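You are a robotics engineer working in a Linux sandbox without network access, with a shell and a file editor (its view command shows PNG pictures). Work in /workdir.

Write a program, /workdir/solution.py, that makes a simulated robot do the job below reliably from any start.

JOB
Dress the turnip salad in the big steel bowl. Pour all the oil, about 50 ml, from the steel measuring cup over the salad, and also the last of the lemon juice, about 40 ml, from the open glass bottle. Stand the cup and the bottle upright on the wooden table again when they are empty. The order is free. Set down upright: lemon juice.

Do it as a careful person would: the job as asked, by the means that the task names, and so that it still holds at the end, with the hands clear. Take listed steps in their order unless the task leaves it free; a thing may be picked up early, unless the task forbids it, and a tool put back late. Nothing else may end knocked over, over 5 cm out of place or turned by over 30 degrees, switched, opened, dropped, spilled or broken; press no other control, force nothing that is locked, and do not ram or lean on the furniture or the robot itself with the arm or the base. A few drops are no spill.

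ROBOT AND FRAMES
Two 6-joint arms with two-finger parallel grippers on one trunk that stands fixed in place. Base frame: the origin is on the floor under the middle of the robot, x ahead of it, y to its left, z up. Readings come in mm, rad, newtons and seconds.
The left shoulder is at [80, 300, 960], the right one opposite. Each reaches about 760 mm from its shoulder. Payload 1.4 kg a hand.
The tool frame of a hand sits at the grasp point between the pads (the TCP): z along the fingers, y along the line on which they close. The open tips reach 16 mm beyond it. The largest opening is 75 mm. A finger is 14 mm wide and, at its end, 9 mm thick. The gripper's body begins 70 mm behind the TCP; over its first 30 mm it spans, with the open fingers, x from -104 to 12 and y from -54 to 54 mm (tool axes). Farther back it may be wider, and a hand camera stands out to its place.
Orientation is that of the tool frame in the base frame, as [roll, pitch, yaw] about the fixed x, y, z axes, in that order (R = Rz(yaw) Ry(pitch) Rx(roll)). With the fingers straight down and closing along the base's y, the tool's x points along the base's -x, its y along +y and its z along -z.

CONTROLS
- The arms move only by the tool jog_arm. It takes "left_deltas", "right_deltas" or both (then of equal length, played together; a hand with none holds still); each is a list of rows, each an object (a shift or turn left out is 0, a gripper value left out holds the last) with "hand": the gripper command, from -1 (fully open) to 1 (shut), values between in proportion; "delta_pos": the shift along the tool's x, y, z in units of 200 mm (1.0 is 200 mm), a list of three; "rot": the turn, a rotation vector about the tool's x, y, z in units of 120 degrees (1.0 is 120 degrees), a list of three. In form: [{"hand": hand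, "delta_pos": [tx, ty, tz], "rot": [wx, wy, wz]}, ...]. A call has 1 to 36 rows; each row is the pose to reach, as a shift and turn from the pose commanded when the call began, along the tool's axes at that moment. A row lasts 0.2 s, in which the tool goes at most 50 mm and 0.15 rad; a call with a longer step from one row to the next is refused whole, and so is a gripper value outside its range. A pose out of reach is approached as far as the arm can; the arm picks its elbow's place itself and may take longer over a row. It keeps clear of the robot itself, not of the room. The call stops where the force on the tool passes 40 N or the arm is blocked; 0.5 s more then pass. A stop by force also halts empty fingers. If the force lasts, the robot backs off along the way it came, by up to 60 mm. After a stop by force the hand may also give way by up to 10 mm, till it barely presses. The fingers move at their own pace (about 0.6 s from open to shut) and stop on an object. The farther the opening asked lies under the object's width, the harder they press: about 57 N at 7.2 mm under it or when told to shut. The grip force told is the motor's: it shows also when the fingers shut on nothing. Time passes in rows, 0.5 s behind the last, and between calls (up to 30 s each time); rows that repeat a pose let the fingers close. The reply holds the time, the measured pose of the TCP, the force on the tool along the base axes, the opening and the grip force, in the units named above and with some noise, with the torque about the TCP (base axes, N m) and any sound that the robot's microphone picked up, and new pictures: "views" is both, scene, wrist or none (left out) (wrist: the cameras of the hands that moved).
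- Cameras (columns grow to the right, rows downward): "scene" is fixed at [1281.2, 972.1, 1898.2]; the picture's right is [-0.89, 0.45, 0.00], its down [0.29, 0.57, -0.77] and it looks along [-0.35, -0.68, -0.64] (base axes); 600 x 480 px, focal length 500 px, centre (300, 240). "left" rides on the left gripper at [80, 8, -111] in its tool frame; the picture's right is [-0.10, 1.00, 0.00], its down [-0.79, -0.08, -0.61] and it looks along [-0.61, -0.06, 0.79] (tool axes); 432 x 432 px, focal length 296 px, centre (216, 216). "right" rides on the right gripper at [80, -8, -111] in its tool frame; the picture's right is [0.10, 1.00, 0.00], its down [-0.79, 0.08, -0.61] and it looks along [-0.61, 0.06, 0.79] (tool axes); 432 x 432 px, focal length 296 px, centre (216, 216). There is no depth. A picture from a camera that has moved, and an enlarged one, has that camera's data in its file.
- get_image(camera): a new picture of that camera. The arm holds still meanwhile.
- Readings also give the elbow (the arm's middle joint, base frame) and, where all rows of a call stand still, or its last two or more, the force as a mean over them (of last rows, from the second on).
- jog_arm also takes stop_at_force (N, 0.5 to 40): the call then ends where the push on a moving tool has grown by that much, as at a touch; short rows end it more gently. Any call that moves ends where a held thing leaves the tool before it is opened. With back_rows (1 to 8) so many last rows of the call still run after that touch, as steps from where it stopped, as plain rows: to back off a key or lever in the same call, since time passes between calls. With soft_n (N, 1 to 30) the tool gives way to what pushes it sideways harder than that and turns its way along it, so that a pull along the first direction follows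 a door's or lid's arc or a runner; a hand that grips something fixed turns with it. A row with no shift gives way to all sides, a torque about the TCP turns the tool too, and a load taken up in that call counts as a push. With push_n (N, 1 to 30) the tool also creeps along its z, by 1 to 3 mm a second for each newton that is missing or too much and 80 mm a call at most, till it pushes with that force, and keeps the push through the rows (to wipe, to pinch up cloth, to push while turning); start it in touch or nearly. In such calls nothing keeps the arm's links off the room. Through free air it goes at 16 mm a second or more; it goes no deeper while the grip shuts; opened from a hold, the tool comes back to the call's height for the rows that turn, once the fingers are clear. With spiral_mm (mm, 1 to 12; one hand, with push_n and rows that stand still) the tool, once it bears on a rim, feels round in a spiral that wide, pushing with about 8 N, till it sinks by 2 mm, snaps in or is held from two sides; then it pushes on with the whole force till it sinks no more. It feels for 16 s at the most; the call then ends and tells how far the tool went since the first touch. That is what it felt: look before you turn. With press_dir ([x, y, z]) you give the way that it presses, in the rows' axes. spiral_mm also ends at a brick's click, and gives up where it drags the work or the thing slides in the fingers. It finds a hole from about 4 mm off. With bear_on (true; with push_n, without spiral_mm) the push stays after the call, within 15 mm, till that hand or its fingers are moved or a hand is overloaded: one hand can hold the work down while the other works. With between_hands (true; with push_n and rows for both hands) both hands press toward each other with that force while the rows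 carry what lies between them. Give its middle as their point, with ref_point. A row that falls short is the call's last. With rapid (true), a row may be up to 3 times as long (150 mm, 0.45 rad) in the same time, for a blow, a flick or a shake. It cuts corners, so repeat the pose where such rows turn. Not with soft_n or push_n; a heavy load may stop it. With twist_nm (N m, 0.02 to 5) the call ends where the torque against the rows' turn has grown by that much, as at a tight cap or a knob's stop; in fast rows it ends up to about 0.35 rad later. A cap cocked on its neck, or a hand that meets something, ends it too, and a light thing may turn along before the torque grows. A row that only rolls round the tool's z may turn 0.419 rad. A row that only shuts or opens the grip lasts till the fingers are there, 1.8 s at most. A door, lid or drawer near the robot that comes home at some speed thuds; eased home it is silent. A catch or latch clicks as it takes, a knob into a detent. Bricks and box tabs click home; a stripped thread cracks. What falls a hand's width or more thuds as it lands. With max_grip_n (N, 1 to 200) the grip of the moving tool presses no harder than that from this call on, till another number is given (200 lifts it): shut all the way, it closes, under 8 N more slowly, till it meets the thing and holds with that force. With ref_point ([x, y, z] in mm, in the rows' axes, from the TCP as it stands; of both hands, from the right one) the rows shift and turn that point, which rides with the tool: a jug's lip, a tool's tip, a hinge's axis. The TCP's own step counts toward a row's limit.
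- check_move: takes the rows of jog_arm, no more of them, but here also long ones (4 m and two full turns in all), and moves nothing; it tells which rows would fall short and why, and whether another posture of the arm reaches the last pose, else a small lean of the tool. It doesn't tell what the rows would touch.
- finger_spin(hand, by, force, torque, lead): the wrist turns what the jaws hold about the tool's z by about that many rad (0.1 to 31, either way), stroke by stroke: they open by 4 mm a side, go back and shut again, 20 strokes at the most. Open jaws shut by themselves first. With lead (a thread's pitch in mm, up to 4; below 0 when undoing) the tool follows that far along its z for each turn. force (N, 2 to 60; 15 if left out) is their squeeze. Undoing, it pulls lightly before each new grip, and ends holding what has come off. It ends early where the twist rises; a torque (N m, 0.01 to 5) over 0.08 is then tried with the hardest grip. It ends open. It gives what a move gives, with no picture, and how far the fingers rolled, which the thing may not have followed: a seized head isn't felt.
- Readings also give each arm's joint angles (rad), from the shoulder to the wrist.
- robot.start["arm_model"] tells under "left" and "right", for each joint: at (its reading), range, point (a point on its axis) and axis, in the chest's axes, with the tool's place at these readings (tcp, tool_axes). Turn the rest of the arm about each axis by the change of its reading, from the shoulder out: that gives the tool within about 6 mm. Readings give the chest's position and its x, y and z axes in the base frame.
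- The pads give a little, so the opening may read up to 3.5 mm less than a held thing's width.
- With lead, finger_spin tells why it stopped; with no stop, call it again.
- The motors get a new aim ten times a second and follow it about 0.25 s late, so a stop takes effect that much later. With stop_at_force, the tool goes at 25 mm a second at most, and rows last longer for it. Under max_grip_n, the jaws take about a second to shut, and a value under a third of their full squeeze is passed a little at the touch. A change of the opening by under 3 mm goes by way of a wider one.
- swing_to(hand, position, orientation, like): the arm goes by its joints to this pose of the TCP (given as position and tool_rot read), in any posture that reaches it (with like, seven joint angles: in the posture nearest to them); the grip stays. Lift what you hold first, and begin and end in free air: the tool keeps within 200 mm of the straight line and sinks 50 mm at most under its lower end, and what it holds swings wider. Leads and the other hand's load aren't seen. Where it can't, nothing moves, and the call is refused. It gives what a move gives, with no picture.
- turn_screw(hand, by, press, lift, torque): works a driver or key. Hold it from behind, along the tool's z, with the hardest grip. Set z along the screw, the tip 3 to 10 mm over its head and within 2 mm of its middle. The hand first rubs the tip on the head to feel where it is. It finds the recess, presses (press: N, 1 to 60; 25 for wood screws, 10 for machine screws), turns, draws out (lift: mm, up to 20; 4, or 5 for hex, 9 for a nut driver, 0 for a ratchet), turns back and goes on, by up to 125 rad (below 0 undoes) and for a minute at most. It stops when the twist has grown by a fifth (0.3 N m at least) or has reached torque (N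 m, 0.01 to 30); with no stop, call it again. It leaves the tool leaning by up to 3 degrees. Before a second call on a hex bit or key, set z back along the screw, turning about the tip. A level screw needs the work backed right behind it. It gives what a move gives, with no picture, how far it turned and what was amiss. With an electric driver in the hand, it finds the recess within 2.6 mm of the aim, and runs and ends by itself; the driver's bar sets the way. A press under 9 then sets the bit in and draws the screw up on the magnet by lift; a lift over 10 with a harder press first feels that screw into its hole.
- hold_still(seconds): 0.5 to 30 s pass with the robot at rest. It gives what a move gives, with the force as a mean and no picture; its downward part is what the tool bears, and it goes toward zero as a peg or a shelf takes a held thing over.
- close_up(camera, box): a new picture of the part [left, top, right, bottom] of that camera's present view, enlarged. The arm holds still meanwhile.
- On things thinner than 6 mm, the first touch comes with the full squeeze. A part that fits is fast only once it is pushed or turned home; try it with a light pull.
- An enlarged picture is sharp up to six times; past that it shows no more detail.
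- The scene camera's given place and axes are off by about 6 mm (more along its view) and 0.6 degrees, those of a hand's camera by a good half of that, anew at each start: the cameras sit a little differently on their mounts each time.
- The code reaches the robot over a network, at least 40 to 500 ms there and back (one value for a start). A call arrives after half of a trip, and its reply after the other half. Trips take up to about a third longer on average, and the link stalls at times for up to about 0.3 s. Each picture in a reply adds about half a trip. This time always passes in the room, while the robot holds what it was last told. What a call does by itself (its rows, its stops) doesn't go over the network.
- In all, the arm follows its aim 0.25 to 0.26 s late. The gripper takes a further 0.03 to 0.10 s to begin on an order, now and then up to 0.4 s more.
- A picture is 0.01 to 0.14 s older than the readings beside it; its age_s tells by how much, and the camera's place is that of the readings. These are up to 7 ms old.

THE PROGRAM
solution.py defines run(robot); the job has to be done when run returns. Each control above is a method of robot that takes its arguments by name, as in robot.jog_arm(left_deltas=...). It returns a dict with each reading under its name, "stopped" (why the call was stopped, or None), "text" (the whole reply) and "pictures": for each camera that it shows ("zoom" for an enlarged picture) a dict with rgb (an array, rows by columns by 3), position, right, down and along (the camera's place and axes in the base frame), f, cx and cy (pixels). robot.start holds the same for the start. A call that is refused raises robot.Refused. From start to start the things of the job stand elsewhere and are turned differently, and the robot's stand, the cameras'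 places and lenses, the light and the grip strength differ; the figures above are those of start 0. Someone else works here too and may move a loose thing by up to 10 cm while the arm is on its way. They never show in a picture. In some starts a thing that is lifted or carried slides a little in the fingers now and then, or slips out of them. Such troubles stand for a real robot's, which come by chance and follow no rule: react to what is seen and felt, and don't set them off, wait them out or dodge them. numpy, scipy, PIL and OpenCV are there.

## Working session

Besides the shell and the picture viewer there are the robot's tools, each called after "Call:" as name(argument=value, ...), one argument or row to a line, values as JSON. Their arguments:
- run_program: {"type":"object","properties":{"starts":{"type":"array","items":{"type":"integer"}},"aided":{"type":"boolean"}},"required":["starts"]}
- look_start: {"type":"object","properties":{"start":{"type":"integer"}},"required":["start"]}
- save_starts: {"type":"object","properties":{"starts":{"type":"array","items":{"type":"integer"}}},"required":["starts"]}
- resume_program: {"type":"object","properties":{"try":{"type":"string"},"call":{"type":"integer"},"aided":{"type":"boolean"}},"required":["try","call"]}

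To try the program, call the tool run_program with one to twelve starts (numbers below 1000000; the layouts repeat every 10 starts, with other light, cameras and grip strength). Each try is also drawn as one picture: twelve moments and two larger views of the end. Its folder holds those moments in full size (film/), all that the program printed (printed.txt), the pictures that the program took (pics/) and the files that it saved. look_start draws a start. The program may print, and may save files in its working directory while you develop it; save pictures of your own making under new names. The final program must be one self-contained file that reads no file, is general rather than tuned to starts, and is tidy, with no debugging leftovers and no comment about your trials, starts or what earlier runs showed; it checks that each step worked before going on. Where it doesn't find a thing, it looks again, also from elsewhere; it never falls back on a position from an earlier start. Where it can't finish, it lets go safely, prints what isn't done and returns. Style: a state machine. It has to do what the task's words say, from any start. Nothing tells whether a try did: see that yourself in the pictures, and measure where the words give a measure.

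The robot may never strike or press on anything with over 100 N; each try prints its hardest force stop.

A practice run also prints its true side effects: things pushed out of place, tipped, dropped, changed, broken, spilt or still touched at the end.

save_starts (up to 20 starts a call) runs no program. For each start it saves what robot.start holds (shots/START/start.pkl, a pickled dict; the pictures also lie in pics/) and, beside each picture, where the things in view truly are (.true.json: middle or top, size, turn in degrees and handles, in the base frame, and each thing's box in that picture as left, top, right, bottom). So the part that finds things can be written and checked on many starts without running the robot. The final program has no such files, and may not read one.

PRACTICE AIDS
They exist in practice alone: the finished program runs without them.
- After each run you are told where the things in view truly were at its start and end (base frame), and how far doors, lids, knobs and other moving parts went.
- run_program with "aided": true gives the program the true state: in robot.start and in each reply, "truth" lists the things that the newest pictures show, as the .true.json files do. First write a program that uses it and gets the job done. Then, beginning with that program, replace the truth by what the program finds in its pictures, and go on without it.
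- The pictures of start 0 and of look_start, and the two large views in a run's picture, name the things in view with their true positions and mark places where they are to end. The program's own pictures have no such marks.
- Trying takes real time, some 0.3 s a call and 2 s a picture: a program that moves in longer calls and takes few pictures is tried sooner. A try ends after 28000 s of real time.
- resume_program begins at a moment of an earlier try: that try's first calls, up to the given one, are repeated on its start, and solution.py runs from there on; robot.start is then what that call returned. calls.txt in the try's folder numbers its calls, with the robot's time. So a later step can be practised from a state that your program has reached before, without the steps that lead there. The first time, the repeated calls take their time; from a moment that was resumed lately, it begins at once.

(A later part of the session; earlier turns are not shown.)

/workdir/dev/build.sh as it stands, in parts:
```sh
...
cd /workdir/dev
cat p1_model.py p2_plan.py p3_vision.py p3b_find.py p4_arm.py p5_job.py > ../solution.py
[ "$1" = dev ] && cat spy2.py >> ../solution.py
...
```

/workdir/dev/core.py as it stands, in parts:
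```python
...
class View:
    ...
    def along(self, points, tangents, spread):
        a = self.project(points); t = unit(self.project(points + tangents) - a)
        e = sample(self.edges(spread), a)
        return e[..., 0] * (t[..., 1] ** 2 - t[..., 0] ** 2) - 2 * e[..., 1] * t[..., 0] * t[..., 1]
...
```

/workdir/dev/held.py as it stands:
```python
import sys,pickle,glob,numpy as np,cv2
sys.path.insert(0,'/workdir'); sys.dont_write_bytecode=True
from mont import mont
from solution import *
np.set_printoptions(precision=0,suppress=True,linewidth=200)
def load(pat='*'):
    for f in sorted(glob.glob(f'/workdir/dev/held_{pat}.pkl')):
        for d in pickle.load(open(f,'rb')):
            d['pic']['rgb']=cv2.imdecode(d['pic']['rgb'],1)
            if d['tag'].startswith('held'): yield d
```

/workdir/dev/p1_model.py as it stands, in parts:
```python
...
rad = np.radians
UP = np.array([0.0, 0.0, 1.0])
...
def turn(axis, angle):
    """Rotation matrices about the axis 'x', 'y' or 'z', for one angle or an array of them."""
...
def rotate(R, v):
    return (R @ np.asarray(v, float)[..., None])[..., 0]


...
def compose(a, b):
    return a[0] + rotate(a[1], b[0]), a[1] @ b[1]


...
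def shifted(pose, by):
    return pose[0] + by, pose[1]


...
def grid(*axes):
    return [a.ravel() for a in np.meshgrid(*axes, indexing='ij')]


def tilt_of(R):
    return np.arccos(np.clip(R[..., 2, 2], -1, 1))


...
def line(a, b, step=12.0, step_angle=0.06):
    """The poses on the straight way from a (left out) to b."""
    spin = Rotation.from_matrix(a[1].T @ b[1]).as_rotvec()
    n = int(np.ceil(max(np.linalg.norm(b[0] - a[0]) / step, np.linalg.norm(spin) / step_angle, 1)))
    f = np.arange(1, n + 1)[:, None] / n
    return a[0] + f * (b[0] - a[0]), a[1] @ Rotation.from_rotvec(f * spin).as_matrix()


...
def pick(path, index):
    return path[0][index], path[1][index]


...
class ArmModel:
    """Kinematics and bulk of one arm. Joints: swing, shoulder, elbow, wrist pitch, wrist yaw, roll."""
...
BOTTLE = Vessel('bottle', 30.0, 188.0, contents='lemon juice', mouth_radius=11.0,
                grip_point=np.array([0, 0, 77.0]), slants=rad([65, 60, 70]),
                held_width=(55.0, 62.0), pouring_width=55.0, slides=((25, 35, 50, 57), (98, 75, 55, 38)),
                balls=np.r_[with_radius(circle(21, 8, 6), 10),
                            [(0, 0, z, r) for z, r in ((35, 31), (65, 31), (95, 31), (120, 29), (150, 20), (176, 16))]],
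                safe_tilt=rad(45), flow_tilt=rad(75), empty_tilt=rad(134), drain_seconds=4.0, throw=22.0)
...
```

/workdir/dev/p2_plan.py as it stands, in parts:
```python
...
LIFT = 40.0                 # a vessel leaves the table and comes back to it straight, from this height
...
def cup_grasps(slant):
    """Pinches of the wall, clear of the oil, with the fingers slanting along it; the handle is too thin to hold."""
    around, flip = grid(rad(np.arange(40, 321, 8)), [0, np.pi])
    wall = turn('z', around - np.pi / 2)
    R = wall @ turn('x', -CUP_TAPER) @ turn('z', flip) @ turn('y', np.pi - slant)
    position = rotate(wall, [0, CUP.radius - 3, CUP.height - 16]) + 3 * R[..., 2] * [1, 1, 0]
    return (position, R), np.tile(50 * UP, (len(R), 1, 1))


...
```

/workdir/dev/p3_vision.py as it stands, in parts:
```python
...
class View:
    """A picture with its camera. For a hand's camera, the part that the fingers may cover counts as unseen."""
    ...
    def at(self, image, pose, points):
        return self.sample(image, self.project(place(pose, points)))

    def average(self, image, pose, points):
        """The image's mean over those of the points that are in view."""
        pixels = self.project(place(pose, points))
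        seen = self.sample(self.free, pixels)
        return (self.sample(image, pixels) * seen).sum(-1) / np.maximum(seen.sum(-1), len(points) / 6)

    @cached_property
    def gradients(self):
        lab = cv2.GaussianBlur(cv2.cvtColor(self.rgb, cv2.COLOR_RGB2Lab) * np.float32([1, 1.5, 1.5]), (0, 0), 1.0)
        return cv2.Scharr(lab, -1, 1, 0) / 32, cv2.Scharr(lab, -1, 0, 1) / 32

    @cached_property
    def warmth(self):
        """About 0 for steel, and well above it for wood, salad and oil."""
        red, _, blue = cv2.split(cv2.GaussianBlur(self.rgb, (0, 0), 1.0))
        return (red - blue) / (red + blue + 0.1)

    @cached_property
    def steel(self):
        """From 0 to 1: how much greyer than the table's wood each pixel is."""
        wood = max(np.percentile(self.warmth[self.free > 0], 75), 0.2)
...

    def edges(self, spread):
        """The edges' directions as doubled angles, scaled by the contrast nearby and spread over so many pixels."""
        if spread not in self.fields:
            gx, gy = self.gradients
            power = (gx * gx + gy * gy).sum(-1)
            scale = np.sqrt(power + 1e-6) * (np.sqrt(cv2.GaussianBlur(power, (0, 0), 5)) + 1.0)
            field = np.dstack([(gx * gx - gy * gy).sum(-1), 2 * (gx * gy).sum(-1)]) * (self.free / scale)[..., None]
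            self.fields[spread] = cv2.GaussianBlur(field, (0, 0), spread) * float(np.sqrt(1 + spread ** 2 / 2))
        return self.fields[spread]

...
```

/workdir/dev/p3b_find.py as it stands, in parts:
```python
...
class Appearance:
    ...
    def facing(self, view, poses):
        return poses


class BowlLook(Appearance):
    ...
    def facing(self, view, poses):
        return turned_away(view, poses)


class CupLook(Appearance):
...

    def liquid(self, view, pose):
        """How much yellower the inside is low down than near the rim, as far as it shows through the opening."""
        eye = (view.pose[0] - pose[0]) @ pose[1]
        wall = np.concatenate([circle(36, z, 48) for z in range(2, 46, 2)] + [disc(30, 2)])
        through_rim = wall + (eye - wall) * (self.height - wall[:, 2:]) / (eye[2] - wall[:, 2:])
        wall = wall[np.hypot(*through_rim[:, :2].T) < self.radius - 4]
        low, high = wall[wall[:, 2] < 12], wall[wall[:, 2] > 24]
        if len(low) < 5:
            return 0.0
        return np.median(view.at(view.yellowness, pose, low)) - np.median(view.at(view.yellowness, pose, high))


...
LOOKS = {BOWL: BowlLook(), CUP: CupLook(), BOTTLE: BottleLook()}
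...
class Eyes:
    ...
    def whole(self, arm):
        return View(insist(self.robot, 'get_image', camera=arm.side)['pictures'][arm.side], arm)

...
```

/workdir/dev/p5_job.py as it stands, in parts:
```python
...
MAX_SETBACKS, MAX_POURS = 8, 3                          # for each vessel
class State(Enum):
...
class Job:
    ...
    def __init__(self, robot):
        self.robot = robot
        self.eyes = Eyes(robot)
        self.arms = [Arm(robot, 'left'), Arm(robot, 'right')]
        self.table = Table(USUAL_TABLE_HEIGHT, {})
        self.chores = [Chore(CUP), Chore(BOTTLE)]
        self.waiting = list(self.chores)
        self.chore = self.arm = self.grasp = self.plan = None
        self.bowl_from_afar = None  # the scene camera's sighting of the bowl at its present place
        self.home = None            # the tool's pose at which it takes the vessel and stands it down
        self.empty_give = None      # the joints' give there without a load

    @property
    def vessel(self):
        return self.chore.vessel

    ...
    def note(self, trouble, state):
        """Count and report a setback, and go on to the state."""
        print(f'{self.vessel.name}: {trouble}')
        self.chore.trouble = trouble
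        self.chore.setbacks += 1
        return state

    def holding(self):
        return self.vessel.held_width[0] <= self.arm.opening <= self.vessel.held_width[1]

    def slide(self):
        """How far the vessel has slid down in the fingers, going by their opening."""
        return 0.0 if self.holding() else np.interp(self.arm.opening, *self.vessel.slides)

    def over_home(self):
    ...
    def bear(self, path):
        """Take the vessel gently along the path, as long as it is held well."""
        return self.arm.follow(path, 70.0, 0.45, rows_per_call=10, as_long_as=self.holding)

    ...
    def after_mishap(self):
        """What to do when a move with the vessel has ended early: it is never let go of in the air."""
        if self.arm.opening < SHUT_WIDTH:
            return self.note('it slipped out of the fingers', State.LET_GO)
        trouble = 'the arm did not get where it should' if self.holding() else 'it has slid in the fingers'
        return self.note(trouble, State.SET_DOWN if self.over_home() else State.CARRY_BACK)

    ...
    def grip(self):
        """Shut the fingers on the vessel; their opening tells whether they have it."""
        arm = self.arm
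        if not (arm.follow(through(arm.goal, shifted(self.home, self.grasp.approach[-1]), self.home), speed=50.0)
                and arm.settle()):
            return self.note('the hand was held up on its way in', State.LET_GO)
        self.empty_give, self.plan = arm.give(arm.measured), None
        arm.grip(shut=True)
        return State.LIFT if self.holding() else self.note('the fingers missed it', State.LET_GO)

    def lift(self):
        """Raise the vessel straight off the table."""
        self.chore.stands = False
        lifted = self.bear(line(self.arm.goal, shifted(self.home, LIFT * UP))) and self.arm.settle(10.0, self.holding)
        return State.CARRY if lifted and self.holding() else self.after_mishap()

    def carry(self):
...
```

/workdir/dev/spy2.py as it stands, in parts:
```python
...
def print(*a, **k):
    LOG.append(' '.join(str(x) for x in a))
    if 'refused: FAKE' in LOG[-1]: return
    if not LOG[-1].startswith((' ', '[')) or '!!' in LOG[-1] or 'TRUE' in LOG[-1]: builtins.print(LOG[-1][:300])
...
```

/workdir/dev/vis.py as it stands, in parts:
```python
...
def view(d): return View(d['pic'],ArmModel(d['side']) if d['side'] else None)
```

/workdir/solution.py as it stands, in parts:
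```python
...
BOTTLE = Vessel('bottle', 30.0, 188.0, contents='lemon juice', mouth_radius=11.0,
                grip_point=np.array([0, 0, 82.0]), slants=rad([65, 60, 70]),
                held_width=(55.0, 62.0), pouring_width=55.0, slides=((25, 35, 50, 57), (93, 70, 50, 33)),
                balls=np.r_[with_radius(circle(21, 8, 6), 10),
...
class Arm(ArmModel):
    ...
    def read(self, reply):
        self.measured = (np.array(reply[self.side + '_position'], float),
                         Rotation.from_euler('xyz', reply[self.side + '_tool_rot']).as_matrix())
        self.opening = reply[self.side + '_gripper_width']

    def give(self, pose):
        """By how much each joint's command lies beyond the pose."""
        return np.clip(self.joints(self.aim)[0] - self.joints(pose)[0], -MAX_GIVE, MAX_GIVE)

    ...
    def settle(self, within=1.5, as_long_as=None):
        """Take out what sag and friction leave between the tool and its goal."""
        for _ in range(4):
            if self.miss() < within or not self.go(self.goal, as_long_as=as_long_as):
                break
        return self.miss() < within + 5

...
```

```bash
cd /workdir/dev; python - <<'E'
def sub(f,*pairs):
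    s=open(f).read()
    for a,b in pairs:
        assert s.count(a)==1,(f,a,s.count(a)); s=s.replace(a,b)
    open(f,'w').write(s)
sub('p1_model.py',("grip_point=np.array([0, 0, 77.0])","grip_point=np.array([0, 0, 82.0])"),("(98, 75, 55, 38)","(93, 70, 50, 33)"))
sub('p2_plan.py',("+ 3 * R[..., 2]","+ 5 * R[..., 2]"))
sub('p3_vision.py',('''    def edges(self, spread):''','''    @cached_property
    def pattern(self):
        """From -1 to 1: how much lighter each pixel is than those round it, whatever the light."""
        grey = np.log(self.rgb.mean(-1) + 0.05)
        return np.tanh((cv2.GaussianBlur(grey, (0, 0), 2) - cv2.GaussianBlur(grey, (0, 0), 6)) / 0.04) * self.free

    def edges(self, spread):'''))
sub('p3b_find.py',('''    def liquid(self, view, pose):
        """How much yellower the foot''','''    def slide(self, view, pose, later):
        """How far the bottle, held at this pose in the view, has slid down in a later picture by the same hand.
        The label's pattern tells, on the near side or through the glass."""
        pose = self.facing(view, pick(pose, None))
        side, around, z = grid([-30, 30], rad(np.linspace(-36, 36, 19)), np.arange(36, 112))
        label = np.c_[side * np.cos(around), side * np.sin(around), z]
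        down, back, nod = grid(np.arange(-9, 46, 1.5), [-4, 0, 4], rad([-6, 0, 6]))
        lean = turn('y', nod)
        moves = self.grip_point + np.outer(back, [1, 0, 0]) - rotate(lean, self.grip_point + np.outer(down, UP)), lean
        was, now = view.at(view.pattern, pose, label)[0], view.at(later.pattern, compose(pose, moves), label)
        return down[np.argmax(now @ was / (np.linalg.norm(now, axis=1) + 1))]

    def liquid(self, view, pose):
        """How much yellower the foot'''))
sub('p5_job.py',
('''        self.empty_give = None      # the joints' give there without a load
''','''        self.empty_give = None      # the joints' give there without a load
        self.seen_slide = 0.0       # how far the hand's camera showed the vessel to have slid while it was lifted
'''),
('''        """How far the vessel has slid down in the fingers, going by their opening."""
        return 0.0 if self.holding() else np.interp(self.arm.opening, *self.vessel.slides)
''','''        """How far the vessel has slid down in the fingers, going by their opening and by what was seen."""
        return max(0.0 if self.holding() else np.interp(self.arm.opening, *self.vessel.slides), self.seen_slide)
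'''),
('''        self.empty_give, self.plan = arm.give(arm.measured), None
''','''        self.empty_give, self.plan, self.seen_slide = arm.give(arm.measured), None, 0.0
'''),
('''        """Raise the vessel straight off the table."""
        self.chore.stands = False
        lifted = self.bear(line(self.arm.goal, shifted(self.home, LIFT * UP))) and self.arm.settle(10.0, self.holding)
        return State.CARRY if lifted and self.holding() else self.after_mishap()
''','''        """Raise the vessel straight off the table, and make sure that it has come along. The bottle's body is
        straight, so a slide doesn't show in the opening, and has to be looked for."""
        arm = self.arm
        self.chore.stands = False
        gripped, pose = self.vessel is BOTTLE and self.eyes.whole(arm), compose(arm.measured, self.grasp.hold)
        lifted = self.bear(line(arm.goal, shifted(self.home, LIFT * UP))) and arm.settle(10.0, self.holding)
        if not (lifted and self.holding()):
            return self.after_mishap()
        if gripped:
            self.seen_slide = LOOKS[BOTTLE].slide(gripped, pose, self.eyes.whole(arm))
        if self.seen_slide > (10 if self.chore.setbacks < MAX_SETBACKS / 2 else 22):
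            return self.note('it was seen to have slid in the fingers', State.SET_DOWN)
        return State.CARRY
'''))
E
./build.sh; awk 'length>120' ../solution.py; cat > t_held5.py <<'E'
from held import *
import time
look=LOOKS[BOTTLE]
for d in load():
    if d['vessel']!='bottle' or tilt_of(d['tool'][1]@d['grasp'][1][1])>rad(30): continue
    v=View(d['pic'],ArmModel(d['side']))
    if d['tag']=='held GRIP': print('\n',d['run'][9:],end=': '); ref,pose=v,compose(d['tool'],d['grasp'][1]); continue
    t=time.time(); print(d['tag'][5:6]+d['tag'][11:12],look.slide(ref,pose,v),end=' | ')
print(time.time()-t)
E
python t_held5.py
```

```text
1594 ../solution.py

 1003: L 0.0 | L 0.0 | C 0.0 | C 0.0 | C 0.0 | C -1.5 | C -1.5 | P 0.0 | CB 0.0 | CB 0.0 | CB 0.0 | 
 294714: L 0.0 | L 0.0 | C 0.0 | C 0.0 | C 0.0 | C 0.0 | P 0.0 | CB 1.5 | CB 0.0 | 
 357912: L 0.0 | L 0.0 | C 0.0 | C 0.0 | C 0.0 | P 0.0 | CB 0.0 | CB 0.0 | 
 65: L 0.0 | L 0.0 | C 0.0 | C 0.0 | C 0.0 | P 16.5 | CB 16.5 | CB 16.5 | 
 823547: L 3.0 | L 0.0 | C 3.0 | C 0.0 | C 0.0 | C 3.0 | P 7.5 | CB 9.0 | CB 0.0 | 0.13402533531188965
```

```bash
cd /workdir; ls; ls dev old; wc -l solution.py
```

```text
dev
pics
runs
shots
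solution.py
start0
v
dev:
187_right.json
187_right.png
aided1.py
build.sh
camerr.pkl
collect.py
core.py
data.py
explore2.py
felt.py
felt2.py
held.py
held_021_start1003.pkl
held_021_start294714.pkl
held_021_start357912.pkl
held_021_start65.pkl
held_021_start823547.pkl
k.py
kin.py
lg.py
m1.py
m2.py
m3.py
m4.py
mk_bowl.py
mk_held.py
mont.py
o1.txt
o_after.txt
o_before.txt
old
p1_model.py
p2_plan.py
p3_vision.py
p3b_find.py
p4_arm.py
p5_job.py
res_hand.pkl
res_scene.pkl
show.py
spy.py
spy2.py
st.py
t2.py
t3.py
t_bot.py
t_bowl0.py
t_bowl1.py
t_bowl2.py
t_bowl3.py
t_bowl4.py
t_bowl5.py
t_bowl6.py
t_bowl7.py
t_empty.py
t_false.py
t_find.py
t_fit.py
t_fit2.py
t_fit3.py
t_gap.py
t_held.py
t_held2.py
t_held3.py
t_held4.py
t_held5.py
t_l4.py
t_lean.py
t_moved.py
t_occ.py
t_one.py
t_over.py
t_plan.py
t_rand.py
t_ring.py
t_show.py
t_smoke.py
t_spare.py
t_track.py
vis.py
w1.py
w2.py
1594 solution.pyls: cannot access 'old': No such file or directory
```

```bash
cd /workdir; cat dev/build.sh; cat dev/spy2.py; cat dev/p5_job.py
```

```text
#!/bin/sh
# build.sh [dev [CUP|BOTTLE]]
cd /workdir/dev
cat p1_model.py p2_plan.py p3_vision.py p3b_find.py p4_arm.py p5_job.py > ../solution.py
[ "$1" = dev ] && cat spy2.py >> ../solution.py
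[ -n "$2" ] && echo "ONLY = $2" >> ../solution.py
python -m py_compile ../solution.py && rm -rf ../__pycache__ && wc -l ../solution.py


# ======== development logging (not part of the final program)
import pickle, time, traceback
np.set_printoptions(precision=1, suppress=True, linewidth=220)
NAMES = {BOWL: 'steel salad bowl', CUP: 'measuring cup', BOTTLE: 'lemon juice bottle'}
def true_stand(T, thing):
    t = T[NAMES[thing]]; p = np.array(t['centre'], float); R = turn('z', rad(t['yaw'])) if thing is CUP else np.eye(3)
    if thing is CUP: p = p - 43.5 * R[:, 0]
    p[2] -= thing.height / 2
    return p, R
class Spy:
    def __init__(s, robot):
        s.r = robot; s.start = robot.start; s.Refused = robot.Refused; s.n = 0; s.clock = 0; s.state = ''; s.job = None; s.pics = []; s.moves = []
        s.truth = {t['name']: t for t in robot.start.get('truth', [])}
        s.dice = np.random.RandomState(int(robot.start['pictures']['scene']['rgb'].sum()) % 2 ** 31)
    def call(s, name, kw):
        r = getattr(s.r, name)(**kw)
        if name == 'jog_arm':
            key = next(iter(kw)); a = next(a for a in s.job.arms if key.startswith(a.side)); row = kw[key][-1]
            a.true_aim = compose(getattr(a, 'true_aim', a.aim), (200 * np.array(row.get('delta_pos', [0, 0, 0])), Rotation.from_rotvec(rad(120) * np.array(row.get('rot', [0, 0, 0.0]))).as_matrix()))
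            if 'now the measured one' in r['text']: a.true_aim = np.array(r[a.side + '_position']), Rotation.from_euler('xyz', r[a.side + '_tool_rot']).as_matrix()
        return r
    def __getattr__(s, name):
        def f(**kw):
            if BREAK and s.state and s.dice.rand() < BREAK * (1 if name == 'jog_arm' else 0.2):
                if name == 'jog_arm':
                    key = next(iter(kw)); rows = kw[key]; k = s.dice.randint(len(rows) + 1); a = next(a for a in s.job.arms if key.startswith(a.side))
                    if not hasattr(a, 'true_aim'): a.true_aim = a.aim
                    r = s.call('jog_arm', {key: rows[:k] or [{}]})
                    m = np.array(r[a.side + '_position']), Rotation.from_euler('xyz', r[a.side + '_tool_rot']).as_matrix()
                    sh, sp = compose(invert(a.true_aim), line(a.true_aim, m, 40, 0.12))
                    s.call('jog_arm', {key: [{'delta_pos': (x / 200).tolist(), 'rot': (w / rad(120)).tolist()} for x, w in zip(sh, Rotation.from_matrix(sp).as_rotvec())]})
                raise s.Refused('FAKE ' + s.state)
            return g(**kw)
        def g(**kw):
            r = s.call(name, kw); s.n += 1; s.clock = r.get('clock', s.clock); j = s.job
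            new = {t['name']: t for t in r.get('truth', [])} if r.get('pictures') else {}
            for k, t in new.items():
                if k in s.truth and k in NAMES.values() and np.linalg.norm(np.subtract(t['centre'], s.truth[k]['centre'])) > 4 and not (
                        j.chore and k == NAMES[j.vessel] and s.state in ('LIFT', 'CARRY', 'POUR', 'CARRY_BACK', 'SET_DOWN')):
                    print('      TRUE MOVE', k, np.subtract(t['centre'], s.truth[k]['centre']), 'tilt', t.get('tilt'))
            s.truth.update(new)
            for cam, p in r.get('pictures', {}).items():
                a = next((a for a in j.arms if a.side == kw.get('camera')), None)
                s.pics.append(dict(n=s.n, tag=s.state, pic=p, cam=kw.get('camera'), zoom=cam == 'zoom', side=a and a.side, tool=j.arm and j.arm.measured, vessel=j.chore and j.vessel.name,
                                   truth=dict(s.truth), grasp=j.grasp and (j.grasp.tool, j.grasp.hold), pours=j.chore and j.chore.pours, standing={t.name: p for t, p in j.table.standing.items()}))
            if name == 'jog_arm':
                side = 'left' if 'left_deltas' in kw else 'right'; a = next(a for a in j.arms if a.side == side)
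                s.moves.append(dict(n=s.n, tag=s.state, side=side, aim=a.aim, goal=a.goal, kw=kw, reply={k: v for k, v in r.items() if k not in ('pictures', 'truth')}))
                extra = [l for l in r['text'].split('\n') if not l.startswith(('left_', 'right_', 'chest', 'clock', 'left joints', 'right joints', 'stops so far'))]
                if extra or r['stopped']: print('   !!', s.n, r['stopped'], extra)
                if s.state in ('GRIP', 'LIFT', 'CARRY', 'POUR', 'CARRY_BACK', 'SET_DOWN'):
                    print('         felt [%d] %.1fs rows %d w %.1f grip %.0f z %.0f' % (s.n, s.clock, len(kw[side + '_deltas']), r[side + '_gripper_width'], r[side + '_grip_force'], r[side + '_position'][2]), 'F', np.array(r[side + '_contact_force']))
            return r
        return f
def held_report(job, tag):
    spy, arm, v = job.robot, job.arm, job.vessel
    if not spy.truth: return
    o = compose(arm.measured, job.grasp.hold)
    whole = View(spy.start['pictures']['scene']); state = spy.state; spy.state = state if state in ('LIFT', 'CARRY', 'POUR', 'CARRY_BACK', 'SET_DOWN') else 'LIFT'
    job.eyes.enlarged(whole, None, o[0] + o[1][:, 2] * v.height / 2 + circle(190, 0, 8)); spy.pics[-1]['tag'] = 'dbg ' + tag
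    if tag in HELD_PICS: job.eyes.whole(arm); spy.pics[-1].update(tag='held ' + state, opening=arm.opening, truth=spy.pics[-2]['truth'])
    spy.state = state
    t = spy.truth[NAMES[v]]; mid = place(o, np.array([[43.5, 0, 26]] if v is CUP else [[0, 0, 94]]))[0]; d = np.array(t['centre']) - mid
    lip = place(o, circle(v.mouth_radius, v.height, 36)); lip = lip[np.argmin(lip[:, 2])] + d; b = true_stand(spy.truth, BOWL)[0]
    low = np.min(gaps_to(BOWL, (b, np.eye(3)), place(o, v.balls[:, :3]) + d, v.balls[:, 3]))
    print('      [%d] %-8s' % (spy.n, tag), 'miss', arm.measured[0] - arm.goal[0], 'sag', arm.measured[0] - arm.aim[0], 'w', arm.opening, 'tilt goal %.0f read %.0f true %s' % (
        np.degrees(tilt_of(arm.goal[1] @ job.grasp.hold[1])), np.degrees(tilt_of(o[1])), t['tilt']), 'true-read', d, 'in tool', d @ arm.measured[1], 'lip-bowl', lip - b - 126 * UP, 'gap %.0f' % low)
import builtins
LOG = []
def print(*a, **k):
    LOG.append(' '.join(str(x) for x in a))
    if 'refused: FAKE' in LOG[-1]: return
    if not LOG[-1].startswith((' ', '[')) or '!!' in LOG[-1] or 'TRUE' in LOG[-1]: builtins.print(LOG[-1][:300])
HELD_PICS = ()
REPORT = ('GRIP', 'CARRY', 'SET_DOWN')
ONLY = None
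FAKE = None
BREAK = 0
EACH = False
KEEP = lambda p: p['tag'].startswith(('dbg', 'held')) or p['side'] and p.get('found')
def fake(job, thing):
    rs = np.random.RandomState(int(job.robot.start['pictures']['scene']['rgb'].sum() + job.robot.n) % 2 ** 31); p, R = job.table.standing[thing]
    for _ in range(100):
        a = rs.uniform(0, 2 * np.pi); d = rs.uniform(25, 100) * np.array([np.cos(a), np.sin(a), 0])
        if all(np.linalg.norm(p - d - o[0]) > t.radius + thing.radius + 35 for t, o in job.table.standing.items() if t is not thing) and 450 < (p - d)[0] < 630: break
    job.table.put(thing, (p - d, R)); print('FAKE move of', thing.name, d)
def instrument():
    watch0, refutes0 = Job.watch_bowl, Sighting.refutes
    def watch(self):
        before = self.table.bowl.copy(); out = watch0(self); extra = ''
        if SPY.state == 'APPROACH':
            way_in = shifted(self.home, np.r_[self.grasp.approach, [0 * UP]]); extra = 'gap %.0f' % self.table.clearance(*self.arm.balls(way_in, OPEN_WIDTH), skip=self.vessel).min()
        print('      glance', SPY.state, 'moved %.1f' % np.linalg.norm(self.table.bowl - before), extra)
        if FAKE and 'bowl' in FAKE and SPY.state == 'CARRY':
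            self.chore.faked = getattr(self.chore, 'faked', 0) + 1
            if self.chore.faked == 2:
                before = self.table.bowl.copy(); fake(self, BOWL); self.bowl_from_afar.apparent = shifted(self.bowl_from_afar.apparent, self.table.bowl - before)
        return out
    def refutes(self, thing, earlier):
        look, pose = LOOKS[thing], shifted(earlier.apparent, self.view.pose[0] - earlier.view.pose[0])
        print('      refute new %.2f old %.2f' % (self.score, look.score(self.view, pick(pose, None), look.fine(look.spread(self.view, pose[0])))[0]))
        return refutes0(self, thing, earlier)
    Job.watch_bowl, Sighting.refutes = watch, refutes
    for st in State:
        if st is State.DONE: continue
        def wrap(f, st=st):
            def g(self):
                self.robot.state = st.name; t = time.process_time(); print('[%d] %.0fs %s' % (self.robot.n, self.robot.clock, st.name))
                if FAKE and st.name == 'APPROACH' and not self.chore.setbacks and 'vessel' in FAKE: fake(self, self.vessel)
                out = f(self)
                if st.name in REPORT: held_report(self, st.name.lower())
                return out
            return g
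        setattr(Job, st.name.lower(), wrap(getattr(Job, st.name.lower())))
    find0, track0, follow0, go0, relax0 = Eyes.find, Appearance.track, Arm.follow, Arm.go, Arm.relax
    def find(self, thing, near, reach, arm=None):
        s = find0(self, thing, near, reach, arm); T = self.robot.truth; msg = 'none'
        if s:
            sc = LOOKS[thing].score(s.view, (s.apparent[0][None], s.apparent[1][None]), max(0.7, LOOKS[thing].spread(s.view, s.apparent[0]) / 4))[0]
            self.robot.pics[-1]['found'] = (thing.name, s.apparent)
            msg = '%s score %.2f lean %.1f' % (s.stand[0], sc, np.degrees(tilt_of(s.apparent[1])))
            if arm and thing is not BOWL: msg += ' liquid %.3f' % LOOKS[thing].liquid(s.view, s.apparent)
            if NAMES[thing] in T: ts = true_stand(T, thing); msg += ' err %s yaw %.0f' % (s.stand[0] - ts[0], np.degrees(angle_between(ts[1], s.stand[1])))
        print('      [%d] find' % self.robot.n, thing.name, arm.side if arm else 'scene', msg)
        return s
    def track(self, view, guess, slack):
        p, s = track0(self, view, guess, slack); g = self.grip_point[None]; SPY.pics[-1]['found'] = ('track', p)
        print('      [%d] track %.2f' % (SPY.n, s), 'off', (place(p, g) - place(guess, g))[0], 'lean', np.degrees(Rotation.from_matrix(lean_of(p[1])).as_rotvec()[:2]), 'miss %.1f' % SPY.job.arm.miss())
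        return p, s
    def follow(self, path, *a, **kw):
        if SPY.state == 'POUR' and a[1] < 0.3 and SPY.truth and not EACH:
            for part in np.array_split(np.arange(len(path[0])), 3):
                if not follow0(self, pick(path, part), *a, **kw): return False
                held_report(SPY.job, 'flow')
            return True
        return follow0(self, path, *a, **kw)
    jog0 = Arm.jog
    def jog(self, rows, hand=None):
        ok = jog0(self, rows, hand)
        if EACH and SPY.truth and SPY.state in ('LIFT', 'CARRY', 'POUR', 'CARRY_BACK'): held_report(SPY.job, 'each')
        return ok
    Arm.jog = jog
    def go(self, pose, **kw):
        ok = go0(self, pose, **kw)
        if SPY.state == 'SET_DOWN': print('        down: goal %.1f measured %.1f' % (self.goal[0][2] - SPY.job.home[0][2], self.measured[0][2] - SPY.job.home[0][2]), (self.measured[0] - self.goal[0])[:2])
        return ok
    Eyes.find, Appearance.track, Arm.follow, Arm.go = find, track, follow, go
def run(robot):
    global SPY
    SPY = Spy(robot); instrument(); SPY.job = Job(SPY)
    if ONLY: SPY.job.waiting = SPY.job.chores = [c for c in SPY.job.chores if c.vessel is ONLY]
    try: SPY.job.run()
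    except Exception: traceback.print_exc(file=__import__('sys').stdout)
    print('end', SPY.n, SPY.clock, *(['breaks', sum('refused: FAKE' in l for l in LOG), 'aim error', [round(float(np.linalg.norm(a.true_aim[0] - a.aim[0]))) for a in SPY.job.arms]] if BREAK else []))
    open('log.txt', 'w').write('\n'.join(LOG) + '\n')
    pickle.dump(dict(pics=[p for p in SPY.pics if KEEP(p)], moves=SPY.moves), open('log.pkl', 'wb'))


# ---------------------------------------------------------------- the job

SURVEY_PLACES = ((560, 330), (560, 0), (560, -330))     # the middles of three circles that cover the arms' reach
SURVEY_REACH = 250
MAX_SETBACKS, MAX_POURS = 8, 3                          # for each vessel


class State(Enum):
    RAISE_HANDS = auto()
    SURVEY = auto()
    NEXT_VESSEL = auto()
    CHOOSE_ARM = auto()
    SIGHT = auto()
    APPROACH = auto()
    ALIGN = auto()
    BACK_OFF = auto()
    GRIP = auto()
    LIFT = auto()
    CARRY = auto()
    POUR = auto()
    CARRY_BACK = auto()
    SET_DOWN = auto()
    LET_GO = auto()
    INSPECT = auto()
    PARK = auto()
    DONE = auto()


@dataclass
class Chore:
    """How far the emptying of one vessel has got."""
    vessel: Vessel
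    setbacks: int = 0
    pours: int = 0
    empty: bool = False
    stands: bool = False
    trouble: str = 'it was not begun'

    @property
    def hopeless(self):
        """Whether to stop trying, and only put the vessel down."""
        return self.setbacks >= MAX_SETBACKS or self.pours >= MAX_POURS

    @property
    def stuck(self):
        """Whether putting it down has failed again and again as well."""
        return self.setbacks >= 2 * MAX_SETBACKS


class Job:
    """A state machine: each state is the method of its name, which does one step, checks it and names the next."""

    def __init__(self, robot):
        self.robot = robot
        self.eyes = Eyes(robot)
        self.arms = [Arm(robot, 'left'), Arm(robot, 'right')]
        self.table = Table(USUAL_TABLE_HEIGHT, {})
        self.chores = [Chore(CUP), Chore(BOTTLE)]
        self.waiting = list(self.chores)
        self.chore = self.arm = self.grasp = self.plan = None
        self.bowl_from_afar = None  # the scene camera's sighting of the bowl at its present place
        self.home = None            # the tool's pose at which it takes the vessel and stands it down
        self.empty_give = None      # the joints' give there without a load
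        self.seen_slide = 0.0       # how far the hand's camera showed the vessel to have slid while it was lifted

    @property
    def vessel(self):
        return self.chore.vessel

    def run(self):
        state = State.RAISE_HANDS
        try:
            while state is not State.DONE:
                state = getattr(self, state.name.lower())()
        except self.robot.Refused as refusal:
            print(f'The controller goes on refusing, so the robot stays as it is: {refusal}')
        for chore in self.chores:
            if not chore.empty:
                print(f'Not done: the {chore.vessel.contents} was not seen to be all poured ({chore.trouble}).')
            if not chore.stands:
                print(f'Not done: the {chore.vessel.name} was not seen standing on the table ({chore.trouble}).')

    # ---- helpers

    def note(self, trouble, state):
        """Count and report a setback, and go on to the state."""
        print(f'{self.vessel.name}: {trouble}')
        self.chore.trouble = trouble
        self.chore.setbacks += 1
        return state

    def holding(self):
        return self.vessel.held_width[0] <= self.arm.opening <= self.vessel.held_width[1]
< truncated lines 261-295 >
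...each):
        """Find the thing near one of the places with the scene camera, and note where it stands."""
        sightings = [self.eyes.find(thing, self.table.spot(near), reach) for near in places]
        best = max(filter(None, sightings), key=lambda sighting: sighting.score, default=None)
        if best:
            self.table.put(thing, best.on_table(thing, self.table.height))
        return best

    def search(self, thing):
        """Look all over the table for the thing, first with the scene camera, then with the hands."""
        self.table.standing.pop(thing, None)
        if self.look_from_afar(thing, SURVEY_PLACES, SURVEY_REACH):
            return True
        for near in map(self.table.spot, SURVEY_PLACES):
            arm = self.arms_nearest(near)[0]
            sighting = self.look_from_above(arm, thing, near, SURVEY_REACH)
            self.travel(arm, arm.rest())
            if sighting:
                return True
        return False

    def glance_at(self, *things):
        """Bring the known places of the things up to date, as far as the scene camera shows them."""
        for thing in things:
            if thing in self.table.standing:
                self.look_from_afar(thing, [self.table.standing[thing][0]], 130)

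    def watch_bowl(self):
        """Bring the bowl's place up to date with the scene camera; tells whether it has moved enough to matter."""
        before = self.table.bowl
        sighting = self.eyes.find(BOWL, before, 130)
        if sighting and (not self.bowl_from_afar or sighting.refutes(BOWL, self.bowl_from_afar)):
            self.bowl_from_afar = sighting
            self.table.put(BOWL, sighting.on_table(BOWL, self.table.height))
        return np.linalg.norm(self.table.bowl - before) > 15

    def sight_thing(self, thing):
        """Find the thing with the hand's camera where it was last seen, or else wherever a search turns it up."""
        sighting = self.look_from_above(self.arm, thing, self.table.standing[thing][0])
        if not sighting and self.search(thing):
            sighting = self.look_from_above(self.arm, thing, self.table.standing[thing][0])
        return sighting

    def sight_vessel(self):
        """Find the vessel, and note whether it stands and whether the pouring has left it empty."""
        sighting, look = self.sight_thing(self.vessel), LOOKS[self.vessel]
        self.chore.stands = bool(sighting)
        if sighting and self.chore.pours:
            self.chore.empty = look.liquid(sighting.view, sighting.apparent) < look.empty_below
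        return sighting

    def leaning_grasp(self, lean):
        """The tool's pose for the grasp, with as much of the hand's error of aim made up for as the joints allow."""
        position, R = compose(self.table.standing[self.vessel], self.grasp.tool)
        spin = Rotation.from_matrix(lean).as_rotvec()
        stops = position + np.r_[self.grasp.approach, [0 * UP, LIFT * UP]]
        for share in (1.0, 0.75, 0.5, 0.25, 0.0):
            leaning = Rotation.from_rotvec(share * spin).as_matrix() @ R
            if self.arm.joints((stops, leaning))[1].min() > JOINT_ROOM:
                break
        return position, leaning

    def after_mishap(self):
        """What to do when a move with the vessel has ended early: it is never let go of in the air."""
        if self.arm.opening < SHUT_WIDTH:
            return self.note('it slipped out of the fingers', State.LET_GO)
        trouble = 'the arm did not get where it should' if self.holding() else 'it has slid in the fingers'
        return self.note(trouble, State.SET_DOWN if self.over_home() else State.CARRY_BACK)

    # ---- states

    def raise_hands(self):
        """Take both hands up, clear of the table and out of the scene camera's way."""
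        for arm in self.arms:
            up = arm.aimed(arm.goal[0] + [-10, 0, 105], rad(5))
            path = join(line(arm.goal, up), arm.swing_path(up, arm.rest()))
            if not (arm.follow(path) or self.travel(arm, arm.rest())):
                print(f'The {arm.side} hand could not be raised above the table.')
                return State.DONE
        return State.SURVEY

    def survey(self):
        """Find the bowl, the cup and the bottle."""
        sighting = self.bowl_from_afar = self.look_from_afar(BOWL, SURVEY_PLACES, SURVEY_REACH)
        if sighting:
            self.eyes.scene_shift[2] = np.clip(self.table.height - sighting.stand[0][2], -40, 40)
            self.table.put(BOWL, sighting.stand)
            self.table.set_height(sighting.stand[0][2] + self.eyes.scene_shift[2])
        for thing in (BOWL, CUP, BOTTLE):
            if thing not in self.table.standing:
                self.search(thing)
        return State.NEXT_VESSEL

    def next_vessel(self):
        """Begin on the next vessel, if one is left."""
        if not self.waiting:
            return State.DONE
        self.chore = self.waiting.pop(0)
        for thing in (BOWL, self.vessel):
            if thing not in self.table.standing and not self.search(thing):
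                return self.note(f'the {thing.name} was not found', State.NEXT_VESSEL)
        self.arm = None
        return State.CHOOSE_ARM

    def choose_arm(self):
        """Take the nearer arm, unless only the other one can pour the vessel."""
        arms = self.arms_nearest(self.table.standing[self.vessel][0])
        able = next((arm for arm in arms if plan_grasp(arm, self.table, self.vessel)), arms[0])
        if self.arm and self.arm is not able and not self.travel(self.arm, self.arm.rest()):
            return self.note('the hand did not get out of the way', State.SIGHT)
        self.arm = able
        return State.SIGHT

    def sight(self):
        """Measure the places of the bowl and the vessel with the hand's camera, and set the scene camera by it."""
        if self.chore.hopeless:
            return State.PARK
        self.watch_bowl()
        expected = self.table.bowl
        if not self.sight_thing(BOWL):
            return self.note('the bowl was not found', State.PARK)
        if np.linalg.norm(self.table.bowl - expected) > 50:
            return self.note('the bowl is not where it was seen', State.SIGHT)
        from_afar = self.eyes.find(BOWL, self.table.bowl, 130)
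        if from_afar:
            self.bowl_from_afar = from_afar
            self.eyes.scene_shift += self.table.bowl - from_afar.on_table(BOWL, self.table.height)[0]
        self.glance_at(CUP, BOTTLE)
        if not self.sight_vessel():
            return self.note('it was not found', State.PARK)
        return State.PARK if self.chore.empty else State.APPROACH

    def approach(self):
        """Plan the grasp and bring the open hand near."""
        self.grasp = plan_grasp(self.arm, self.table, self.vessel)
        if not self.grasp:
            return self.note('no grasp was found from which it can be poured', State.CHOOSE_ARM)
        self.home = self.leaning_grasp(np.eye(3))
        if not self.travel(self.arm, shifted(self.home, self.grasp.approach[0])):
            return self.note('the hand did not get to it', State.SIGHT)
        self.watch_bowl()
        way_in = shifted(self.home, np.r_[self.grasp.approach, [0 * UP]])
        if self.table.clearance(*self.arm.balls(way_in, OPEN_WIDTH), skip=self.vessel).min() < 0:
            return self.note('the bowl has got in the way', State.SIGHT)
        return State.ALIGN

    def align(self):
        """Go in by stages, and correct the grasp by a picture at each until the corrections are small."""
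        arm, vessel, look = self.arm, self.vessel, LOOKS[self.vessel]
        lean, slack = np.eye(3), 14.0
        for offset in self.grasp.approach:
            for _ in range(4):
                if not (arm.go(shifted(self.home, offset), speed=80.0) and arm.settle(within=3.0)):
                    return self.note('the hand was held up on its way in', State.BACK_OFF)
                tool, stand = arm.measured[0], self.table.standing[vessel]
                guess = tool + lean @ (stand[0] - tool), lean @ stand[1]
                apparent, score = look.track(self.eyes.whole(arm), guess, slack)
                found = levelled(vessel, apparent, tool)
                if (score < look.enough_close or np.linalg.norm(found[0] - stand[0]) > 3.5 * slack
                        or angle_between(found[1], stand[1]) > rad(15) or tilt_of(apparent[1]) > rad(11)):
                    return self.note('it is not where it was seen', State.BACK_OFF)
                self.eyes.scene_shift[2] += found[0][2] - self.table.height
                self.table.set_height(found[0][2])
                self.table.put(vessel, (found[0], stand[1]))
                lean, slack = lean_of(apparent[1]), 7.0
                before, self.home = self.home, self.leaning_grasp(lean)
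                if np.linalg.norm(self.home[0] - before[0]) < 6 and angle_between(self.home[1], before[1]) < rad(4):
                    break
            else:
                return self.note('the pictures of it do not agree', State.BACK_OFF)
        return State.GRIP

    def back_off(self):
        """Leave the way the hand came, to look again."""
        self.arm.go(shifted(self.home, self.grasp.approach[0]), speed=70.0)
        self.glance_at(self.vessel)
        return State.SIGHT

    def grip(self):
        """Shut the fingers on the vessel; their opening tells whether they have it."""
        arm = self.arm
        if not (arm.follow(through(arm.goal, shifted(self.home, self.grasp.approach[-1]), self.home), speed=50.0)
                and arm.settle()):
            return self.note('the hand was held up on its way in', State.LET_GO)
        self.empty_give, self.plan, self.seen_slide = arm.give(arm.measured), None, 0.0
        arm.grip(shut=True)
        return State.LIFT if self.holding() else self.note('the fingers missed it', State.LET_GO)

    def lift(self):
        """Raise the vessel straight off the table, and make sure that it has come along. The bottle's body is
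        straight, so a slide doesn't show in the opening, and has to be looked for."""
        arm = self.arm
        self.chore.stands = False
        gripped, pose = self.vessel is BOTTLE and self.eyes.whole(arm), compose(arm.measured, self.grasp.hold)
        lifted = self.bear(line(arm.goal, shifted(self.home, LIFT * UP))) and arm.settle(10.0, self.holding)
        if not (lifted and self.holding()):
            return self.after_mishap()
        if gripped:
            self.seen_slide = LOOKS[BOTTLE].slide(gripped, pose, self.eyes.whole(arm))
        if self.seen_slide > (10 if self.chore.setbacks < MAX_SETBACKS / 2 else 22):
            return self.note('it was seen to have slid in the fingers', State.SET_DOWN)
        return State.CARRY

    def carry(self):
        """Bring the vessel over the bowl and tip it to just short of flowing, with an eye on the bowl."""
        arm, vessel = self.arm, self.vessel
        self.watch_bowl()
        plan = plan_pour(arm, self.table, vessel, self.grasp.hold, arm.goal)
        if plan is None:
            return self.note('no way was found to pour it', State.CARRY_BACK)
        self.plan = plan
        for leg in (plan.carry, plan.tipping(self.grasp.hold, 0, vessel.flow_tilt - rad(10))):
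            if not (self.bear(leg) and arm.on_track()):
                return self.after_mishap()
            if self.watch_bowl():
                return self.note('the bowl has moved', State.CARRY_BACK if self.chore.hopeless else State.CARRY)
        return State.POUR

    def pour(self):
        """Tip the vessel slowly, let it drain, and right it again over the bowl."""
        arm, vessel, tip = self.arm, self.vessel, self.plan.tip
        tipped = arm.follow(self.plan.tipping(self.grasp.hold, vessel.flow_tilt - rad(10), np.pi), 70.0, 0.22,
                            rows_per_call=10, as_long_as=lambda: arm.opening >= vessel.pouring_width and arm.on_track())
        if tipped:
            insist(self.robot, 'hold_still', seconds=vessel.drain_seconds)
            self.chore.pours += 1
        reached = np.argmin(angle_between(tip[1], arm.goal[1]))
        upright = arm.follow(backward(pick(tip, slice(reached + 1))), 110.0, 0.5, rows_per_call=12)
        return State.CARRY_BACK if tipped and upright and arm.opening >= vessel.pouring_width else self.after_mishap()

    def carry_back(self):
        """Bring the vessel to just above its place, the higher the farther it has slid."""
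        arm, slide = self.arm, self.slide()
        self.watch_bowl()
        hold = compose(self.grasp.hold, (-slide * UP, np.eye(3)))
        way = plan_return(arm, self.table, self.vessel, hold, shifted(self.home, slide * UP), arm.goal)
        if way:
            self.home, path = shifted(way[0], -slide * UP), way[1]
        else:
            came = self.plan.carry if self.plan else pick(arm.goal, None)
            reached = np.argmin(np.linalg.norm(came[0] - arm.goal[0], axis=1))
            path = shifted(backward(pick(came, slice(reached + 1))), slide * UP)
        there = arm.follow(path, 90.0, 0.45, rows_per_call=12, as_long_as=lambda: self.slide() < slide + 10)
        if arm.opening >= SHUT_WIDTH and (there and self.over_home() or self.chore.stuck):
            return State.SET_DOWN
        return self.after_mishap()

    def set_down(self):
        """Lower the vessel until the table bears it."""
        arm = self.arm
        height = min(arm.measured[0][2] - self.home[0][2], self.slide() + LIFT - 10)
        arm.go(shifted(self.home, height * UP), speed=50.0)
        touched = arm.lower_to_touch(self.home[0][2] - 25)
        arm.relax(self.empty_give)
        self.table.put(self.vessel, levelled(self.vessel, compose(self.home, self.grasp.hold), self.home[0]))
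        return State.LET_GO if touched else self.note('the table was not felt under it', State.LET_GO)

    def let_go(self):
        """Open the fingers and draw the hand away."""
        arm = self.arm
        arm.grip(shut=False)
        if arm.opening < OPEN_WIDTH - 5:
            return self.note('the fingers did not open', State.DONE if self.chore.stuck else State.LET_GO)
        away = through(arm.goal, *[shifted(arm.goal, offset) for offset in self.grasp.approach[::-1]])
        in_reach = np.cumprod(arm.joints(away)[1] > 0).sum()
        arm.follow(pick(away, slice(max(in_reach, 1))), speed=70.0)
        return State.INSPECT if self.chore.pours or self.chore.hopeless else State.SIGHT

    def inspect(self):
        """See that the vessel stands upright and is empty."""
        if not self.sight_vessel():
            return self.note('it was not found again', State.PARK)
        return State.PARK if self.chore.empty else self.note('something still shows in it', State.SIGHT)

    def park(self):
        """Take the hand up and away."""
        self.travel(self.arm, self.arm.rest())
        return State.NEXT_VESSEL


def run(robot):
    Job(robot).run()
```

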